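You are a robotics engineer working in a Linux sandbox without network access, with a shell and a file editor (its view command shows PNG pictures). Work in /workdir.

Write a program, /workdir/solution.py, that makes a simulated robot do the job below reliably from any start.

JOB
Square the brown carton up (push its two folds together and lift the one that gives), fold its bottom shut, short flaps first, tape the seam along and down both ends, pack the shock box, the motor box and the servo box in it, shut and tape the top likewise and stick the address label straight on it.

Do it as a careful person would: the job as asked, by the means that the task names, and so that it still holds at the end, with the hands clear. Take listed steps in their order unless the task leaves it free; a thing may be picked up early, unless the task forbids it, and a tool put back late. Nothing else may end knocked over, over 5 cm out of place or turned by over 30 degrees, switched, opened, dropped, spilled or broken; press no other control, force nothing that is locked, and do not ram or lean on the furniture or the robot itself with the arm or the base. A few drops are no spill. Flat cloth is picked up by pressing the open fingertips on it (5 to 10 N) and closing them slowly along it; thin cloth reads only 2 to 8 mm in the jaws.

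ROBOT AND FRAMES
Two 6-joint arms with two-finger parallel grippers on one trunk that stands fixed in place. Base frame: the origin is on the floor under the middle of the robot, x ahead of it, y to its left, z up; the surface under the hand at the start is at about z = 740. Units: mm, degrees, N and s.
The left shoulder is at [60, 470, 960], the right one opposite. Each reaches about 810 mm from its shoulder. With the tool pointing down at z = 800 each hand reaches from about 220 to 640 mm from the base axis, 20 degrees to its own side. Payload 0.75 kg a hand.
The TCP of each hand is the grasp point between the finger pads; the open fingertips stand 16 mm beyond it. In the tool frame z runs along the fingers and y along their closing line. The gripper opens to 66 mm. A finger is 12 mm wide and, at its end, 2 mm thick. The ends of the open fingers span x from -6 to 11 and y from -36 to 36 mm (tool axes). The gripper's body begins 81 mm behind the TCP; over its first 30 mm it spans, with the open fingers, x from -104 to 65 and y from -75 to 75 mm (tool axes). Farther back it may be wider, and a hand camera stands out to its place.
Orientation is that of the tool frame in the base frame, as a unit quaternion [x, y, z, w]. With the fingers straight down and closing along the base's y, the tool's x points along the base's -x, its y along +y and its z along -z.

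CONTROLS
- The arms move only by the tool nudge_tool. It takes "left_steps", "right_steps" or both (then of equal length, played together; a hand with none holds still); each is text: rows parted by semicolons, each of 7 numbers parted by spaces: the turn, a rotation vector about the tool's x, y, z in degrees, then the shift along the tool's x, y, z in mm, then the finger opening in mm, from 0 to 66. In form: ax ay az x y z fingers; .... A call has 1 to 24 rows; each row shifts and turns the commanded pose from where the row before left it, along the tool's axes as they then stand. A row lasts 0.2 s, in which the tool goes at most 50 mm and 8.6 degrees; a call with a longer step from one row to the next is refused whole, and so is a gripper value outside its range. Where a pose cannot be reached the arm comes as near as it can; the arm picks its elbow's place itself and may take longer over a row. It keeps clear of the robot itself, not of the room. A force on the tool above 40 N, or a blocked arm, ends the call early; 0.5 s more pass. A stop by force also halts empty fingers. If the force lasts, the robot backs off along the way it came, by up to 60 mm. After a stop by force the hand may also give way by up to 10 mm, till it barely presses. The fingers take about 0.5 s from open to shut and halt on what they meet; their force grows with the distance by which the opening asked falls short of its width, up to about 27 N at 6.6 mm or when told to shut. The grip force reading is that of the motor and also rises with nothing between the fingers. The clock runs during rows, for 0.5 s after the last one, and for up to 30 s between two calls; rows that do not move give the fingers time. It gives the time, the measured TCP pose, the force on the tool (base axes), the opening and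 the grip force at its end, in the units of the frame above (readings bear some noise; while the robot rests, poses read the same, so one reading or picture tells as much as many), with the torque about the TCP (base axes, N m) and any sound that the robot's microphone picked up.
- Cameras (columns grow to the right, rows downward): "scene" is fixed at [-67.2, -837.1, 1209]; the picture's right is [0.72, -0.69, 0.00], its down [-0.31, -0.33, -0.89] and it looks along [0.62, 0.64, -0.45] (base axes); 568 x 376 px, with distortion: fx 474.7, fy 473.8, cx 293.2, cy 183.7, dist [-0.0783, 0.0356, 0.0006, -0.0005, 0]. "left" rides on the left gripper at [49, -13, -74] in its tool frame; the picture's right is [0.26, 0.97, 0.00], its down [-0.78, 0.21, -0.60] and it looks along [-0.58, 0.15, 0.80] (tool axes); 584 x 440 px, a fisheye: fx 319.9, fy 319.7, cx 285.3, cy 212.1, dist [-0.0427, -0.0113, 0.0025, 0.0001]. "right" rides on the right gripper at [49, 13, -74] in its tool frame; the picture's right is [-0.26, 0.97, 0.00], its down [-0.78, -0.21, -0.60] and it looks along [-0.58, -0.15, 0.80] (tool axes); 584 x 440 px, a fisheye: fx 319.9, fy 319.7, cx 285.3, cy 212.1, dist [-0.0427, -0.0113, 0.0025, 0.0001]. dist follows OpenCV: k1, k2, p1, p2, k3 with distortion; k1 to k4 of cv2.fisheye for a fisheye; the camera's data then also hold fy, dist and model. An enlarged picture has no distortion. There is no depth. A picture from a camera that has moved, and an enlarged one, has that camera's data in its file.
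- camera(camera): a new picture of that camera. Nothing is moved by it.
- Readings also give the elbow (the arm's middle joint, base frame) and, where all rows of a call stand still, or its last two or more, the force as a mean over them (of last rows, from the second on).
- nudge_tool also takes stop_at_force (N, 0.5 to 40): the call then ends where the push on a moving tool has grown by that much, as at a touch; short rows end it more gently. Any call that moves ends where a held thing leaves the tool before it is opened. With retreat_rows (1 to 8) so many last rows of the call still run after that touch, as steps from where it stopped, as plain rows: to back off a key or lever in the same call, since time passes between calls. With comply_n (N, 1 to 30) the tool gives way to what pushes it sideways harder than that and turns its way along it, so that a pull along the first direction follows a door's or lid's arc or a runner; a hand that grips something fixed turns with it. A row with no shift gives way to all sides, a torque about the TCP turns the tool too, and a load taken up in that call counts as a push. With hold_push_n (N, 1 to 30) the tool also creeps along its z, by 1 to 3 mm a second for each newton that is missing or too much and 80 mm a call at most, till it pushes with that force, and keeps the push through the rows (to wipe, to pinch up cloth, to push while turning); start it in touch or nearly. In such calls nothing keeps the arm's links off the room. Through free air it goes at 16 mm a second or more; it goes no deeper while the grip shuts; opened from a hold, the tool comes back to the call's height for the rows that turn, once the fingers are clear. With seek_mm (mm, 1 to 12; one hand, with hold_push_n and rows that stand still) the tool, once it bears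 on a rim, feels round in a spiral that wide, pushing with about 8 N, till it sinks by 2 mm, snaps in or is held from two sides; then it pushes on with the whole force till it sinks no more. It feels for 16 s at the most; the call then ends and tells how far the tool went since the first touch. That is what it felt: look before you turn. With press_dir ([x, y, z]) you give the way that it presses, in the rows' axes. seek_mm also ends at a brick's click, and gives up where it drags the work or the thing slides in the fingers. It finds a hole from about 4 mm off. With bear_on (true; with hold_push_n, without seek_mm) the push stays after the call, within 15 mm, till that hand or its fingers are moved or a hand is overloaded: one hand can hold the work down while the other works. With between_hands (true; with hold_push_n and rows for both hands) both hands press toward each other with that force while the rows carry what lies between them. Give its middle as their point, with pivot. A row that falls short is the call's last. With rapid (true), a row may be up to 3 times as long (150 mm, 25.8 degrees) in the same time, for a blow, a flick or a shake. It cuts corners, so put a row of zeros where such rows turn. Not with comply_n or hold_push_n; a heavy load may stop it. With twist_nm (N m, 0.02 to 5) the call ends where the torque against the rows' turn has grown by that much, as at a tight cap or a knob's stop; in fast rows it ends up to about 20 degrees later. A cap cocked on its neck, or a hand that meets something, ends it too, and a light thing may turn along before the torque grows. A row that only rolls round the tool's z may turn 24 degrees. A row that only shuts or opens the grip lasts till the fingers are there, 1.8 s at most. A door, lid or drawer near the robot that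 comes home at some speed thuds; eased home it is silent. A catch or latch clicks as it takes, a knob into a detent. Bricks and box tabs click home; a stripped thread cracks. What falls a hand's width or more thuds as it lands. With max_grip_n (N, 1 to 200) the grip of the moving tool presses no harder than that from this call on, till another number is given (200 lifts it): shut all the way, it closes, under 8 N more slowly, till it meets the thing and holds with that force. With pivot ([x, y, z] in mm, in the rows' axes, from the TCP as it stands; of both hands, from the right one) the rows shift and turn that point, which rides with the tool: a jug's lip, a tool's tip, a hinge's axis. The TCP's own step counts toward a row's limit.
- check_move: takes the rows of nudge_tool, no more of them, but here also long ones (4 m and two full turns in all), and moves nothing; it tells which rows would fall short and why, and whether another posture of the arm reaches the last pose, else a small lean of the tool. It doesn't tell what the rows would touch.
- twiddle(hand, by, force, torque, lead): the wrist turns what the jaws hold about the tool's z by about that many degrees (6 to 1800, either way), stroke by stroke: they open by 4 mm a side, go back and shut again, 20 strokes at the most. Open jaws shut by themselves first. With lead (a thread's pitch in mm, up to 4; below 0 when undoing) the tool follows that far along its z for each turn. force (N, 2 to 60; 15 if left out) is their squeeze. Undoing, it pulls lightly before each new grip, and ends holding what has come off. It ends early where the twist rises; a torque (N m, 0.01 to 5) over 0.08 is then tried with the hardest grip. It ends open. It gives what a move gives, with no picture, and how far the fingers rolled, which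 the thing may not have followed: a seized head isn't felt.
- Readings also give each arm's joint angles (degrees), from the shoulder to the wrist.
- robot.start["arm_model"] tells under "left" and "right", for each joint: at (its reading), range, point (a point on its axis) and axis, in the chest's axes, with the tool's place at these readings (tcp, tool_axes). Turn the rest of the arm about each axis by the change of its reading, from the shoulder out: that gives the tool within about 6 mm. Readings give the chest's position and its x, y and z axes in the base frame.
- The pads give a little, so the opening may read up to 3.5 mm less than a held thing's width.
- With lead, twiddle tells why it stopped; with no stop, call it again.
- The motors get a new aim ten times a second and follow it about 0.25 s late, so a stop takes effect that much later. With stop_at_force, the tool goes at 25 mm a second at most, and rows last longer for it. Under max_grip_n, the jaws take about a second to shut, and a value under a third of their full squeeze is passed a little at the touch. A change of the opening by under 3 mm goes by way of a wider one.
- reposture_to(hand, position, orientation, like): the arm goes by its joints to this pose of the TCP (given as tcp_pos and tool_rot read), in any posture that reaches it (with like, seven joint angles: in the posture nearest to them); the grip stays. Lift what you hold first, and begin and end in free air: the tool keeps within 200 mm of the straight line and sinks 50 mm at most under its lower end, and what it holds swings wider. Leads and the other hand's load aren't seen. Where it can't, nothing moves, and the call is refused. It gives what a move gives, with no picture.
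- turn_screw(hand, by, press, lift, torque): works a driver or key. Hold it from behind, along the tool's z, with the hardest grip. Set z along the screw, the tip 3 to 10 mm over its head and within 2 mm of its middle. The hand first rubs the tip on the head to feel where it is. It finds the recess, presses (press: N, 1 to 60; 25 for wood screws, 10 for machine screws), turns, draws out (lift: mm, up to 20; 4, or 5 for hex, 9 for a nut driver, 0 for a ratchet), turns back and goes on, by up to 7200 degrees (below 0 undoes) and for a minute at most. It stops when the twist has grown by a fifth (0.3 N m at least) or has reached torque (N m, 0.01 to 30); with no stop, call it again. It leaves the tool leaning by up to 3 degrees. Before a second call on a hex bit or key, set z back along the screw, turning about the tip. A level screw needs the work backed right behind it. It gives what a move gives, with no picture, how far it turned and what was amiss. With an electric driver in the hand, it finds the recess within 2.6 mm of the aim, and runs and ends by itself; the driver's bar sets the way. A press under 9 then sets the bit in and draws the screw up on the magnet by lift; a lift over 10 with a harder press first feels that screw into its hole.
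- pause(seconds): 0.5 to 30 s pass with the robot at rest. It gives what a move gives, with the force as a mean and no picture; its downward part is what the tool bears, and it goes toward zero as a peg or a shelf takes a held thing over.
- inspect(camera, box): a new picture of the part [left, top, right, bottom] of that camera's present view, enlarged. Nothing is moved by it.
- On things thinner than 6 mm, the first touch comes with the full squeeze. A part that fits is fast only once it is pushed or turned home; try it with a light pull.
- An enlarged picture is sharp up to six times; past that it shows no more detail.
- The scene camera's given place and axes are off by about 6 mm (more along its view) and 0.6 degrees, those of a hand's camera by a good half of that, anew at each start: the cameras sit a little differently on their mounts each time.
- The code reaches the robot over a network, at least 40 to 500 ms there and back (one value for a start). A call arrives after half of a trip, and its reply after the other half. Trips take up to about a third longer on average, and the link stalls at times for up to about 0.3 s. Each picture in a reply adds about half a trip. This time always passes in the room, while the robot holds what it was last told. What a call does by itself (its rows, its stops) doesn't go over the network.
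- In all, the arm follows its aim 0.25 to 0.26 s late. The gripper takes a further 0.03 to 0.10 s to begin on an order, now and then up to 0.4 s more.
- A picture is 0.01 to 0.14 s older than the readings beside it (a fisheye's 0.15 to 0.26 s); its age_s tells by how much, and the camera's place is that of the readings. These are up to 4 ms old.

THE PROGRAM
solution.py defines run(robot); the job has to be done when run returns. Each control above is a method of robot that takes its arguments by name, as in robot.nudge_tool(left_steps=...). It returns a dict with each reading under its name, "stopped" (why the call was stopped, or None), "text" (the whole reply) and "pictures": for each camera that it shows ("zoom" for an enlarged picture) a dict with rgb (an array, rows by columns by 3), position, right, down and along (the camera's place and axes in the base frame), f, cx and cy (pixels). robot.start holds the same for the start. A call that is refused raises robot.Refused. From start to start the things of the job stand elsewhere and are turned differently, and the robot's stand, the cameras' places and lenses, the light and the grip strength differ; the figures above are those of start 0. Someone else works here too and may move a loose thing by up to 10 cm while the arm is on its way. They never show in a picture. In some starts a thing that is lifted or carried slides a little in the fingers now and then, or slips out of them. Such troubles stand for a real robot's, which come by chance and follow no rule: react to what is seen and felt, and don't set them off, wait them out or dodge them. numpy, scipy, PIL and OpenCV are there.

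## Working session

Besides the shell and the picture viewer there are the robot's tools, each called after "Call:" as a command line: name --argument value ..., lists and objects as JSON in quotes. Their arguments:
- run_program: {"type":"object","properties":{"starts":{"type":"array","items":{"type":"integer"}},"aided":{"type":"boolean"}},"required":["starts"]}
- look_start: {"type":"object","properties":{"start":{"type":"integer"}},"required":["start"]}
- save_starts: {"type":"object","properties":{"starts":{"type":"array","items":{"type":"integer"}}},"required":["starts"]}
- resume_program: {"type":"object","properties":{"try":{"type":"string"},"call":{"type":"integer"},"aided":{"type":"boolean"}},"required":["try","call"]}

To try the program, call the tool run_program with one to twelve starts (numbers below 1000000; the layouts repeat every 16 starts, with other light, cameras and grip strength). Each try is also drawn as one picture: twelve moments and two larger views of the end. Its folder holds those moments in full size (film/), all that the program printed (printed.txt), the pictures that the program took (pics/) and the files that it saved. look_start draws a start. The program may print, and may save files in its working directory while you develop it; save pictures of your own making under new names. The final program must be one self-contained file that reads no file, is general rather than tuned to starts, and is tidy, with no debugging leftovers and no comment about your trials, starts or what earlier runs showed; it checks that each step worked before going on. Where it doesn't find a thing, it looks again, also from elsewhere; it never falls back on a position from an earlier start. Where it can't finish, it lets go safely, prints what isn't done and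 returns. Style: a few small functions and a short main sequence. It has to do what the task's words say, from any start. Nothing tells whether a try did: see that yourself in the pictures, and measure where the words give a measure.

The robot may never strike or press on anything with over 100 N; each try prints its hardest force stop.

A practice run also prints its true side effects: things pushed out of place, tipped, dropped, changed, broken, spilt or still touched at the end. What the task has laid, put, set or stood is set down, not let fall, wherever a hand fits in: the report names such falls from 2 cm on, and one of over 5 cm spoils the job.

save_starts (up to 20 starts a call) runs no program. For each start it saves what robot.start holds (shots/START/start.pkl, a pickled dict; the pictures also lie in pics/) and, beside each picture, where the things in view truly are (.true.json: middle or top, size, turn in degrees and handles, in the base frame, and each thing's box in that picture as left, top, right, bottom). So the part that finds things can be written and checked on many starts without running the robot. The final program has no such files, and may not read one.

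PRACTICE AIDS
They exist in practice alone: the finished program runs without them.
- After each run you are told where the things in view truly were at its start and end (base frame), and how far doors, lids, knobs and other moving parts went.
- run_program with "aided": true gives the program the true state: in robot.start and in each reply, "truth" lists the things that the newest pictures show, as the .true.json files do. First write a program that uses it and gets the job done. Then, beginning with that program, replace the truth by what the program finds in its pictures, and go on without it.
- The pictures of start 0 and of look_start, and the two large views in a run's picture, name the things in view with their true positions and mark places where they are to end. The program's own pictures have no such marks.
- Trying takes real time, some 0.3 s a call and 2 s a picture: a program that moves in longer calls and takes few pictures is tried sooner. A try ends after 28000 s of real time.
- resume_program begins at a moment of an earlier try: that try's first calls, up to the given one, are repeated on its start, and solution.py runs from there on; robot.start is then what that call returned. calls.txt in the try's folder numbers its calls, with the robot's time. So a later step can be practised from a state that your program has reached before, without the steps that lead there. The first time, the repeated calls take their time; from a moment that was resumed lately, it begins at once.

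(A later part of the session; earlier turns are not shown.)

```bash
    return freeze({"g": {k: v for k, v in vars(g).items() if k not in ("robot", "arms", "left", "right", "reply", "views")}, **{a.name: vars(a) for a in g.arms}})
def where(skip=2):
    fr = sys._getframe(skip); out = []
    while fr and fr.f_code.co_name != "main":
        if fr.f_code.co_name not in ("move", "grip", "attempt", "<lambda>", "<genexpr>", "wait", "see", "best", "f", "fit"): out.append(f"{fr.f_code.co_name}:{fr.f_lineno}")
        fr = fr.f_back
    return out
class Spy:
    zoomed = ()
    def __init__(s, robot): s.r = robot; s.start = robot.start; s.Refused = robot.Refused; s.n = 0; s.log = []; s.rig = None
    def __getattr__(s, k):
        def f(**kw):
            if k == "reposture_to" and "STATE" in globals() and not s.rig: return
            s.n += 1; g = s.rig; w = where()
            if "DRY" in globals(): s.r.where, s.r.rig = w, g
            r = getattr(s.r, k)(**kw)
            keep = {a: b for a, b in r.items() if a not in ("pictures", "text", "arm_model") and (a != "truth" or r.get("pictures"))}
            keep["extra"] = [l for l in r["text"].split("\n") if "stopped" in l or "reach" in l or "heard" in l]
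            s.log.append((s.n, k, {a: "steps" in a or b for a, b in kw.items()}, keep, g and state(g), w))
            if g and k == "nudge_tool" and "DRY" not in globals() and (r["stopped"] or not w[0].startswith("travel") and any(x.split(":")[0] in s.zoomed for x in w[:1])): zoom(g)
            return r
        return f
def zoom(g, P=None, half=190):
    if P is None: P = g.carton.p if g.carton else np.array([450, -260, 800])
    c = SCENE[0] = SCENE[0] or g.robot.start.get("pictures", {}).get("scene") or g.robot.camera(camera="scene")["pictures"]["scene"]
    q = np.array([c["right"], c["down"], c["along"]]) @ (P - np.array(c["position"]))
    u, v, k = c["cx"] + c["f"] * q[0] / q[2], c["cy"] + c["f"] * q[1] / q[2], c["f"] * half / q[2]; H, W = c["rgb"].shape[:2]
    g.robot.inspect(camera="scene", box=[int(b) for b in [max(0, u - 1.4 * k), max(0, v - k), min(W, u + 1.4 * k), min(H, v + k)]])
SCENE = [None]; NOTES = []; SPY = []
def noting(fn, name):
    def f(*a, **k):
        out = fn(*a, **k); NOTES.append((SPY[0].n, name, where(), out)); return out
    return f
def run(robot):
    global fit, calibrate
    if "DRY" not in globals(): fit, calibrate = noting(fit, "fit"), noting(calibrate, "cal")
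    spy = Spy(robot); SPY[:] = [spy]; g = Bench(spy); spy.rig = g
    if "STATE" in globals():
        spy.n += STATE[0]; st = thaw(STATE[1]); vars(g).update(st["g"])
        for a in g.arms: vars(a).update(st[a.name])
        g.read(g.reply)
    Failed.__init__ = lambda e, *a: (NOTES.append((spy.n, "FAIL", where(), a)), Exception.__init__(e, *a))[1]
    try: main(g)
    except Failed as e: print("FAILED", e)
    except Exception: print("FAILED", traceback.format_exc())
    finally:
        if "DRY" not in globals(): zoom(g); pickle.dump((spy.log, NOTES), open("log.pkl", "wb")); print(" " * 2700)
E
cat > src/e1.py <<'E'
def main(g):
    g.robot.zoomed=("pinch_upper_flap","square_up","fold_short_flaps","fold_long_flap","hold_long_flaps_shut","roll","quarter_turn","spread_flaps","pack","stick_label")
    g.survey(); square_up(g,3); fold_short_flaps(g); seal(g); turn_over(g); spread_flaps(g)
    for a in (("shock box",-60,12),("motor box",-6,0),("servo box",59,-12)): g.attempt(lambda:pack(g,*a))
    fold_short_flaps(g); seal(g); stick_label(g)
E
cp tools/mk.py tools/mk_old.py
cat > tools/mk.py <<'E'
"""mk.py exp.py [rundir:call]: builds solution.py from the parts."""
import sys,pickle
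src=''.join(open(f'src/{p}.py').read() for p in('core','vision','job','dbg'))+open('src/'+sys.argv[1]).read()
if len(sys.argv)>2:
    d,call=sys.argv[2].split(':'); call=int(call); log=pickle.load(open(d+'/log.pkl','rb'))[0]
    st=[e for e in log if e[0]<=call][-1][4]; st['g']=([e for e in log if e[0]>call] or log[-1:])[0][4]['g']
    src+='\nSTATE='+repr((call,st))+'\n'
open('solution.py','w').write(src)
E
cat > tools/dry.py <<'E'
"""dry.py starts... [v]: kinematic dry run of solution.py with the true places in place of vision."""
import sys,os,pickle,json,io,contextlib,re
sys.path[:0]=['.','src']; sys.dont_write_bytecode=True
import numpy as np, lib0
from lib0 import *
import solution as S
GUN={0:(402,-645,1),1:(405,-630,0),2:(443,-558,3),3:(488,-603,2),4:(378,-568,0),5:(483,-568,-1),6:(435,-467,-4),7:(448,-562,-3),9:(438,-445,-1),10:(437,-571,-3),11:(436,-556,6),13:(455,-580,0),15:(503,-643,1),8:(460,-525,0),12:(460,-620,0),14:(470,-600,0)}
LIM=np.array([[-175,175],[-104,70],[12,170],[-165,165],[-105,126],[-175,175]])
TRUTH=pickle.load(open('tmp/truth.pkl','rb')) if os.path.exists('tmp/truth.pkl') else {}
class Mock:
    class Refused(Exception): pass
    def __init__(s,n):
        s.start=pickle.load(open(f'shots/{n}/start.pkl','rb')); s.T={}
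        for c in ['scene','right','left']:
            for t in json.load(open(f'shots/{n}/pics/000_{c}.true.json'))['things']: s.T[t['name']]=t
        s.T.update(TRUTH.get(n,{})); s.w={}; s.t=0; s.n=0
        s.P={h:(np.array(s.start[h+'_tcp_pos']),Rot.from_quat(s.start[h+'_tool_rot']).as_matrix()) for h in SH}
        s.q={h:np.delete(s.start[h+'_joint angles'],2) for h in SH}; s.g={L:66,R_:66}
    def reply(s):
        r=dict(s.start); r['text']=''; r['stopped']=None
        for h in SH:
            r[h+'_tcp_pos']=list(s.P[h][0]); r[h+'_tool_rot']=list(Rot.from_matrix(s.P[h][1]).as_quat()); r[h+'_joint angles']=list(np.insert(s.q[h],2,0)); r[h+'_grip_width']=s.g[h]
        return r
    def nudge_tool(s,left_steps=None,right_steps=None,**o):
        s.n+=1; w=s.w.setdefault((' '.join(x[:11]+x[x.index(':'):] if len(x)>15 else x for x in s.where[:3]),s.rig.carton and int(s.rig.carton.p[2])),{}); g=s.rig
        rows={h:[[float(x) for x in r.split()] for r in t.split(';')] for h,t in ((L,left_steps),(R_,right_steps)) if t}
        N=len(next(iter(rows.values()))); s.t+=N*.2+.8
        for k in range(N):
            for h in rows:
                r=rows[h][k]; p,R=s.P[h]; p,R=s.P[h]=(p+R@r[3:6],R@Rot.from_rotvec(r[:3],degrees=True).as_matrix()); s.g[h]=r[6]
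                if np.linalg.norm(r[:3])>8.6 or np.linalg.norm(r[3:6])>50: w[h,'LONGROW']=1
                qs=[ik(h,p,R,f) for f in (1,-1)]
                if qs[0] is None: w[h,'STRETCH']=round(reach(h,p,R)); continue
                q=min(qs,key=lambda q:abs(q-s.q[h]).max())
                if abs(q-s.q[h]).max()>35: w[h,'JUMP']=np.round(q).astype(int)
                s.q[h]=q
                if (q<LIM[:,0]+2).any() or (q>LIM[:,1]-2).any(): w[h,'LIMIT']=np.round(q).astype(int)
                if k%2 and k<N-1: continue
                o_=L if h==R_ else R_; near=np.linalg.norm(s.P[L][0]-s.P[R_][0])<260
                if near: other=cKDTree(np.vstack(list(hand_points(o_,*s.P[o_],s.g[o_]).values())))
                for part,P in hand_points(h,p,R,r[6]).items():
                    ds={}
                    for n,pl in g.places.items():
                        if n=='tape gun':
                            if part!='finger' or 'gun' not in s.where[0]:
                                if not any('take_gun' in x or 'run_tape' in x or 'put_gun' in x for x in s.where): ds['gun']=min(box_dist(P,pl.at(c)+Z*29,pl.R,z) for c,z in (((0,0,0),(120,22,34)),((123,26,0),(100,100,50)),((123,26,0),(30,30,58)),((205,-15,0),(85,60,52))))
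                        elif n=='address label': ds['feeder']=box_dist(P,pl.at((26,0,37)),pl.R,(120,118,75))
                        elif n in S.BOXES and not(part=='finger' and re.search('box|pack',s.where[0])): ds[n[:5]]=box_dist(P,pl.at(Z*(6+S.BOXES[n][3]/2)),pl.R,S.BOXES[n][1:])
                    if g.carton and 'quarter' not in ''.join(s.where):
                        C=g.carton; H=C.p[2]-740; free=s.where[0].startswith('travel')
                        if free or part!='finger': ds['carton']=box_dist(P,C.p-Z*H/2,C.R,(214,155,H))+(0 if free else 6)
                        if free:
                            for k2,a in enumerate(g.flaps):
                                F=C@S.Pose(R=turn(Z,90*k2))@S.Pose(X*(76 if k2%2 else 106),turn(Y,-a)); ds['carton']=min(ds['carton'],box_dist(P,F.at(Z*38),F.R,(4,206 if k2%2 else 144,76)))
                    ds['platform']=box_dist(P,[-35,0,790],np.eye(3),[400,1300,90])
                    if part not in('forearm','wrist'): ds['body']=box_dist(P,SH[h]-[0,0,40],np.eye(3),[150,150,230])
                    if part!='finger': ds['table']=P[:,2].min()-740
                    ds['leaflet']=(650+(P[:,2]-740)*.25-P[:,0]).min()
                    if near: ds['hand']=other.query(P)[0].min()-5
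                    for nm,d in ds.items():
                        if d<8: w[h,part,nm]=min(round(d),w.get((h,part,nm),99))
        return s.reply()
    def __getattr__(s,k):
        def f(**kw): s.t+=kw.get('seconds',0)+.3; s.n+=1; return s.reply()
        return f
from scipy.spatial import cKDTree
def dry(n):
    m=Mock(n); S.DRY=True; T=m.T
    def finder(name,x,y,yaw,d=(0,0,0)):
        def f(views,near=None):
            g=m.rig
            if name=='flat carton' and name in g.places:
                fr=sys._getframe(2); return ([*fr.f_locals['goal'].p[:2],-3] if fr.f_locals.get('_') else [*g.places[name].p[:2],g.places[name].yaw]),1
            if name in g.places: return [*g.places[name].p[:2],g.places[name].yaw],1
            return [*S.placed(x,y,yaw).at(d)[:2],yaw],1
        S.FINDERS[name]=f
    t=T['brown carton']; finder('flat carton',*t['centre'][:2],t['yaw']+90,(0,-75,0)); finder('tape gun',*GUN[n],(-93.5,-17.6,0))
    t=T['label feeder']; finder('address label',*t['centre'][:2],t['yaw']+90,(-26,0,0))
    for b in S.BOXES: finder(b,*T[b]['centre'][:2],T[b]['yaw'])
    S.find_flat=S.FINDERS['flat carton']; S.View=lambda *a:None; S.calibrate=lambda *a:0; S.require=lambda *a:None
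    S.fit=lambda v,mo,guess,sp,sl=0:(np.array((float(os.environ.get('GAM',10)),0,0) if len(guess)==3 else guess,float),1)
    for k,v in getattr(S,'DRYFIX',{}).items(): setattr(S,k,v)
    ch=S.Bench.__dict__.get('ch') or S.Bench.choose; S.Bench.ch=ch
    def choose(g,arm,paths):
        p=ch(g,arm,paths); e=g.merit(arm,p)
        if e<6: m.w.setdefault((' '.join(S.where(1)[1:3]),0),{})[arm.name,'merit']=round(e)
        return p
    S.Bench.choose=choose
    with contextlib.redirect_stdout(io.StringIO()) as o: S.run(m)
    return n,m.rig.work.p[1],round(m.t),m.n,o.getvalue().strip(),{k:w for k,w in m.w.items() if w}
if __name__=='__main__':
    import multiprocessing as mp
    ns=[int(a) for a in sys.argv[1:] if a.isdigit()] or range(16); allw={}
    for n,wy,t,c,o,w in mp.Pool(2).map(dry,ns):
        print(f'{n}:W{wy:.0f},{t}s,{c}',o,end=' ')
        for k,v in w.items():
            for kk,vv in v.items(): allw.setdefault(k,{}).setdefault(kk,[]).append((n,vv))
    print()
    for k,v in allw.items():
        if re.search(os.environ.get('ONLY','.'),k[0]):
            print(*k,'|',*[kk[0][0].upper()+'/'+'/'.join(kk[1:])+'='+(' '.join(f'{n}:{x}' for n,x in vv) if len(vv)<4 and np.ndim(vv[0][1])==0 else f'{min(x for n,x in vv) if np.ndim(vv[0][1])==0 else vv[0][1]}@'+(','.join(str(n) for n,x in vv) if len(vv)<len(ns) else 'all')).replace('  ',' ').replace('  ',' ')+';' for kk,vv in v.items()])
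E
python3 - <<'E'
import pickle,glob,json
TR={}
for f in sorted(glob.glob('runs/05[12]_*/log.pkl')):
    n=int(f.split('start')[1].split('/')[0])
    for e in pickle.load(open(f,'rb')):
        for t in e[3].get('truth',[]): TR.setdefault(n,{})[t['name']]=t
pickle.dump(TR,open('tmp/truth.pkl','wb'))
for n in range(16):
    T=dict(TR.get(n,{}))
    for c in ['scene','right','left']:
        for t in json.load(open(f'shots/{n}/pics/000_{c}.true.json'))['things']: T[t['name']]=t
    print(n,[(k[:5],*map(int,T[k]['centre'][:2]),int(T[k]['yaw'])) if k in T else None for k in ('shock box','motor box','servo box','label feeder')])
E
python3 tools/mk.py e1.py; time python3 tools/dry.py 6 15
```

```text
0 [('shock', 380, 93, -168), ('motor', 304, 158, -168), ('servo', 418, 183, -168), ('label', 518, -64, -84)]
1 [('shock', 379, 163, -76), ('motor', 317, 85, -76), ('servo', 288, 198, -76), ('label', 520, -15, -90)]
2 [('shock', 338, 175, 76), ('motor', 430, 214, 76), ('servo', 402, 101, 76), ('label', 600, 1, -103)]
3 [('shock', 395, 44, 92), ('motor', 473, 106, 92), ('servo', 477, -9, 92), ('label', 631, -49, -120)]
4 [('shock', 294, 186, 70), ('motor', 390, 214, 70), ('servo', 349, 106, 70), ('label', 544, 15, -84)]
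5 [('shock', 460, 75, -92), ('motor', 378, 18, -92), ('servo', 382, 134, -92), ('label', 595, 6, -101)]
6 [('shock', 409, 196, -77), ('motor', 344, 120, -77), ('servo', 319, 233, -77), ('label', 611, 151, -96)]
7 [('shock', 330, 169, 78), ('motor', 421, 211, 78), ('servo', 397, 97, 78), ('label', 618, -29, -87)]
8 [('shock', 344, 198, 66), ('motor', 441, 221, 66), ('servo', 394, 115, 66), ('label', 595, 74, -99)]
9 [('shock', 346, 209, 100), ('motor', 415, 282, 100), ('servo', 435, 168, 100), ('label', 607, 98, -93)]
10 [('shock', 412, 208, -92), ('motor', 330, 150, -92), ('servo', 334, 266, -92), ('label', 562, 28, -87)]
11 [('shock', 405, 49, -104), ('motor', 313, 10, -104), ('servo', 341, 122, -104), ('label', 551, 16, -78)]
12 [('shock', 421, 56, -105), ('motor', 328, 19, -105), ('servo', 359, 131, -105), ('label', 585, -11, -75)]
13 [('shock', 393, 105, -76), ('motor', 330, 27, -76), ('servo', 302, 140, -76), ('label', 570, 35, -90)]
14 [('shock', 360, 155, 93), ('motor', 437, 219, 93), ('servo', 442, 103, 93), ('label', 577, -13, -93)]
15 [('shock', 464, -8, -81), ('motor', 395, -80, -81), ('servo', 376, 35, -81), ('label', 637, -78, -91)]
6:W-210,1159s,468  15:W-295,1162s,461  
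travel:286 look_round:609 survey:616 None | L/JUMP=[ 54 2 123 35 2 -59]@all;
fold_short_:811 911 | R/rail/hand=6:8; R/finger/hand=6:4 15:7;
roll:950 run_tape:974 seal:990 911 | R/JUMP=[ 21 -30 126 68 6 -64]@all; R/LIMIT=[ 27 -31 127 168 -1 -164]@6;
travel:286 put_gun_bac:981 seal:991 911 | R/LIMIT=[ -2 -6 107 -177 -76 11]@all; R/JUMP=[ -2 -6 108 0 77 -168]@all;
quarter_turn:1003 turn_over:1024 0 | R/merit=6:-7; L/merit=15:6;
at_box:1037 pack:1076 0 | R/merit=6:-18 15:-12;
at_box:1037 pack:1080 0 | R/merit=6:2;
pack:1084 841 | R/rail/carton=6:-2 15:-3; R/cam/carton=6:-1 15:-2;
pack:1086 841 | R/rail/carton=6:-2 15:-3; R/cam/carton=6:-1 15:-2;
pack:1087 841 | R/rail/carton=6:-2 15:-3; R/cam/carton=6:-1 15:-2;
fold_short_:811 841 | R/rail/hand=6:6; R/finger/hand=6:3 15:7;
fold_long_flap:827 hold_long_flaps_shut:850 0 | R/merit=6:6;
stick_label:1099 0 | R/merit=6:-18 15:2; L/merit=15:-7;
pressing:691 pinch_upper_flap:716 0 | L/merit=15:0;
pinch_upper:725 square_up:745 None | L/LIMIT=[64 70 39 0 26 0]@15; L/cam/motor=15:6; L/finger/motor=15:-4;
pinch_upper:726 square_up:745 None | L/LIMIT=[64 72 41 0 29 0]@15; L/cam/motor=15:3; L/finger/motor=15:-18; L/rail/motor=15:-15; L/cam/table=15:-3;
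pinch_upper:737 square_up:745 None | L/LIMIT=[64 72 40 0 28 0]@15; L/rail/motor=15:-12; L/cam/motor=15:5; L/cam/table=15:3; L/finger/motor=15:-18;
fold_short_flaps:799 0 | L/merit=15:3;
fold_short_:805 911 | L/LIMIT=[ 64 68 22 17 36 159]@15;
fold_short_:809 911 | L/STRETCH=15:606;
hold_long_flaps_shut:853 seal:989 0 | L/merit=15:-2;
hold_long_f:855 seal:989 911 | L/STRETCH=15:606;
hold_long_f:856 seal:989 911 | L/STRETCH=15:606;
hold_long_f:858 seal:989 911 | L/STRETCH=15:606;
run_tape:965 seal:990 0 | L/merit=15:-18;
run_tape:966 seal:990 911 | L/STRETCH=15:606;
run_tape:967 seal:990 911 | L/STRETCH=15:606;
roll:950 run_tape:968 seal:990 911 | R/LIMIT=[ 25 -36 142 165 7 -160]@15; R/JUMP=[ 27 -36 142 3 -7 2]@15;
seal:992 911 | L/STRETCH=15:606; L/JUMP=[ 54 57 17 28 61 -36]@15;
quarter_tur:1019 turn_over:1023 911 | L/JUMP=[68 34 79 9 9 0]@15;
quarter_tur:1014 turn_over:1024 911 | L/wrist/platform=15:7;
quarter_tur:1015 turn_over:1024 911 | L/wrist/platform=15:8;
quarter_tur:1016 turn_over:1024 911 | L/JUMP=[ 67 50 70 -32 -5 43]@15;
quarter_tur:1019 turn_over:1024 911 | L/JUMP=[ 71 32 84 89 -9 -89]@15;
spread_flaps:890 0 | L/merit=15:0;
travel:286 spread_flap:891 841 | L/LIMIT=[ 62 50 45 5 26 175]@15;
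spread_flap:892 841 | L/LIMIT=[ 62 52 50 6 19 173]@15;
spread_flap:897 841 | L/LIMIT=[ 49 70 39 70 33 135]@15; L/housing/motor=15:2;
at_box:1037 bring_box_nearer:1066 0 | L/merit=15:5;
travel:286 locate:652 fold_short_:817 841 | L/LIMIT=[ 65 33 88 -166 0 -14]@15;
hold_long_f:858 seal:989 841 | L/LIMIT=[ 69 69 36 -13 21 15]@15;
run_tape:966 seal:990 841 | L/LIMIT=[ 61 69 22 21 37 -26]@15; L/STRETCH=15:606;
run_tape:967 seal:990 841 | L/STRETCH=15:606;
roll:950 run_tape:974 seal:990 841 | R/JUMP=[ 21 -35 144 -23 -13 22]@15;
seal:992 841 | L/STRETCH=15:606;
press:1111 stick_label:1121 841 | L/STRETCH=15:606;
press:1112 stick_label:1121 841 | L/STRETCH=15:606;
press:1111 stick_label:1125 841 | L/STRETCH=15:606;
press:1112 stick_label:1125 841 | L/STRETCH=15:606;
stick_label:1126 841 | L/STRETCH=15:606;
travel:286 locate:652 stick_label:1127 841 | L/STRETCH=15:606;
real	0m13.167s
user	0m25.568s
sys	0m0.195s
```

```bash
cd /workdir && wc solution.py; time python3 tools/dry.py 0 1 2 3 4 5 6 7 8 9 10 11 12 13 14 | cut -c1-330
```

```text
 1200  7730 59513 solution.pymultiprocessing.pool.RemoteTraceback: 
"""
Traceback (most recent call last):
  File "/workdir/tools/dry.py", line 77, in dry
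    t=T['brown carton']; finder('flat carton',*t['centre'][:2],t['yaw']+90,(0,-75,0)); finder('tape gun',*GUN[n],(-93.5,-17.6,0))
      ~^^^^^^^^^^^^^^^^
KeyError: 'brown carton'
"""

The above exception was the direct cause of the following exception:

Traceback (most recent call last):
  File "/workdir/tools/dry.py", line 94, in <module>
    for n,wy,t,c,o,w in mp.Pool(2).map(dry,ns):
                        ~~~~~~~~~~~~~~^^^^^^^^
KeyError: 'brown carton'

real	1m14.962s
user	2m28.480s
sys	0m0.379s
```

```bash
cd /workdir && sed -i "s/t=T\['brown carton'\];/t=T.get('brown carton') or {8:dict(centre=(512,-172),yaw=-85),14:dict(centre=(458,-222),yaw=-84)}[n];/" tools/dry.py; time python3 tools/dry.py 0 1 2 3 4 5 6 7 8 9 10 11 12 13 14 | cut -c1-300
```

```text
0:W-295,1177s,472  1:W-270,1167s,473  2:W-210,1140s,464  3:W-210,1138s,465  4:W-210,1149s,464  5:W-210,1116s,454  6:W-210,1159s,468  7:W-210,1142s,465  8:W-210,1125s,461  9:W-210,1161s,468  10:W-210,1144s,465  11:W-210,1120s,455  12:W-210,1107s,453  13:W-210,1105s,452  14:W-210,1126s,462  
travel:286 look_round:609 survey:616 None | L/JUMP=[ 54 2 123 35 2 -59]@all;
pressing:691 pinch_upper_flap:716 0 | L/merit=0:0 3:5 12:5;
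pinch_upper:725 square_up:745 None | L/LIMIT=[64 70 39 0 26 0]@0;
pinch_upper:726 square_up:745 None | L/LIMIT=[64 72 41 0 29 0]@0; L/cam/table=-3@0,1,2,3,4,5,7,10,12,14; L/rail/motor=5:-10; L/finger/motor=5:-3; L/cam/motor=11:-9 13:-4; L/finger/shock=11:6;
pinch_upper:737 square_up:745 None | L/LIMIT=[64 72 40 0 28 0]@0; L/cam/table=3@0,1,2,3,4,5,7,12,14; L/rail/motor=5:-5; L/finger/motor=5:0; L/cam/motor=11:-6 13:-1;
fold_short_flaps:799 0 | L/merit=0:3;
fold_short_:805 911 | L/LIMIT=[ 64 68 22 17 36 159]@0;
fold_short_:809 911 | L/STRETCH=0:606;
fold_short_:811 911 | R/finger/hand=4@all; R/rail/hand=8@2,3,4,5,6,7,8,9,10,11,12,13,14;
hold_long_flaps_shut:853 seal:989 0 | L/merit=0:-2;
hold_long_f:855 seal:989 911 | L/STRETCH=0:606;
hold_long_f:856 seal:989 911 | L/STRETCH=0:606;
hold_long_f:858 seal:989 911 | L/STRETCH=0:606;
run_tape:965 seal:990 0 | L/merit=0:-18;
run_tape:966 seal:990 911 | L/STRETCH=0:606;
run_tape:967 seal:990 911 | L/STRETCH=0:606;
roll:950 run_tape:968 seal:990 911 | R/LIMIT=[ 25 -36 142 165 7 -160]@0,1; R/JUMP=[ 27 -36 142 3 -7 2]@0,1;
roll:950 run_tape:974 seal:990 911 | R/JUMP=[ 21 -38 132 46 6 -46]@all; R/LIMIT=[ 27 -31 127 168 -1 -164]@2,3,4,5,6,7,8,9,10,11,12,13,14;
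travel:286 put_gun_bac:981 seal:991 911 | R/LIMIT=[-33 -4 104 -70 -73 180]@all; R/JUMP=[-33 -4 104 108 73 3]@all;
seal:992 911 | L/STRETCH=0:606; L/JUMP=[ 54 57 17 28 61 -36]@0;
quarter_tur:1019 turn_over:1023 911 | L/JUMP=[68 34 79 9 9 0]@0;
quarter_turn:1003 turn_over:1024 0 | L/merit=0:6; R/merit=6:-7 9:-7;
quarter_tur:1014 turn_over:1024 911 | L/wrist/platform=0:7 1:6;
quarter_tur:1015 turn_over:1024 911 | L/wrist/platform=0:8 1:7;
quarter_tur:1016 turn_over:1024 911 | L/JUMP=[ 67 50 70 -32 -5 43]@0;
quarter_tur:1019 turn_over:1024 911 | L/JUMP=[ 71 32 84 89 -9 -89]@0,1;
spread_flaps:890 0 | L/merit=-18@0,1,4,10,11,12,13,14;
travel:286 spread_flap:891 841 | L/LIMIT=[ 61 60 18 -172 -53 -9]@0,1; L/STRETCH=0:606;
spread_flap:892 841 | L/LIMIT=[ 62 60 33 -177 -38 -4]@0,1;
spread_flap:895 841 | L/LIMIT=[ 62 60 33 -177 -38 -4]@0,1;
spread_flap:896 841 | L/LIMIT=[ 59 61 31 -165 -40 -8]@0; L/STRETCH=0:606;
spread_flap:897 841 | L/STRETCH=0:606; L/LIMIT=[ 47 70 34 55 45 148]@1; L/rail/feeder=-11@1,4,10,11,12,13,14; L/finger/feeder=1:-6 4:3; L/housing/shock=12:8 13:8;
spread_flap:900 841 | L/STRETCH=0:606;
at_box:1037 pack:1076 0 | R/merit=-18@all;
pack:1084 841 | R/rail/carton=-3@all; R/cam/carton=-2@all;
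pack:1086 841 | R/rail/carton=-3@all; R/cam/carton=-2@all;
pack:1087 841 | R/rail/carton=-3@all; R/cam/carton=-2@all;
fold_short_:811 841 | R/finger/hand=3@all; R/rail/hand=6@2,3,4,5,6,7,8,9,10,11,12,13,14;
travel:286 locate:652 fold_short_:817 841 | L/LIMIT=[ 65 33 88 -167 0 -13]@0;
hold_long_f:858 seal:989 841 | L/LIMIT=[ 69 69 36 -13 21 15]@0;
run_tape:966 seal:990 841 | L/LIMIT=[ 61 69 22 21 37 -26]@0; L/STRETCH=0:606;
run_tape:967 seal:990 841 | L/STRETCH=0:606;
roll:950 run_tape:974 seal:990 841 | R/JUMP=[ 21 -35 144 -23 -13 22]@0;
seal:992 841 | L/STRETCH=0:606;
stick_label:1099 0 | L/merit=0:-7; R/merit=-18@1,2,3,5,6,8,9,13;
press:1111 stick_label:1121 841 | L/STRETCH=0:606;
press:1112 stick_label:1121 841 | L/STRETCH=0:606;
press:1111 stick_label:1125 841 | L/STRETCH=0:606 12:606; L/LIMIT=[64 71 19 0 34 0]@12;
press:1112 stick_label:1125 841 | L/STRETCH=0:606 12:606; L/cam/carton=12:0;
stick_label:1126 841 | L/STRETCH=0:606 12:605;
travel:286 locate:652 stick_label:1127 841 | L/STRETCH=0:606;
travel:286 take_box:1042 bring_box_n:1066 841 | L/STRETCH=3:606;
at_box:1037 pack:1080 0 | R/merit=-18@3,5,6,9,10,12,13,14;
at_box:1037 bring_box_nearer:1066 0 | L/merit=3:-17;
travel:286 take_box:1042 pack:1080 841 | R/STRETCH=5:606;
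pack:1083 841 | R/STRETCH=5:606;
fold_long_flap:827 hold_long_flaps_shut:850 0 | R/merit=6:6 9:-1;
fold_long_flap:827 hold_long_flaps_shut:847 0 | R/merit=9:-8;
fold_long_f:837 hold_long_f:847 seal:989 841 | R/rail/gun=9:-3;
fold_long_f:837 hold_long_f:850 seal:989 841 | R/rail/gun=9:0;
hold_long_f:857 seal:989 841 | R/rail/gun=9:8;
stick_label:1116 841 | R/housing/carton=12:-13;
stick_label:1117 841 | R/housing/carton=12:-13;
real	1m40.980s
user	3m10.291s
sys	0m0.333s
```

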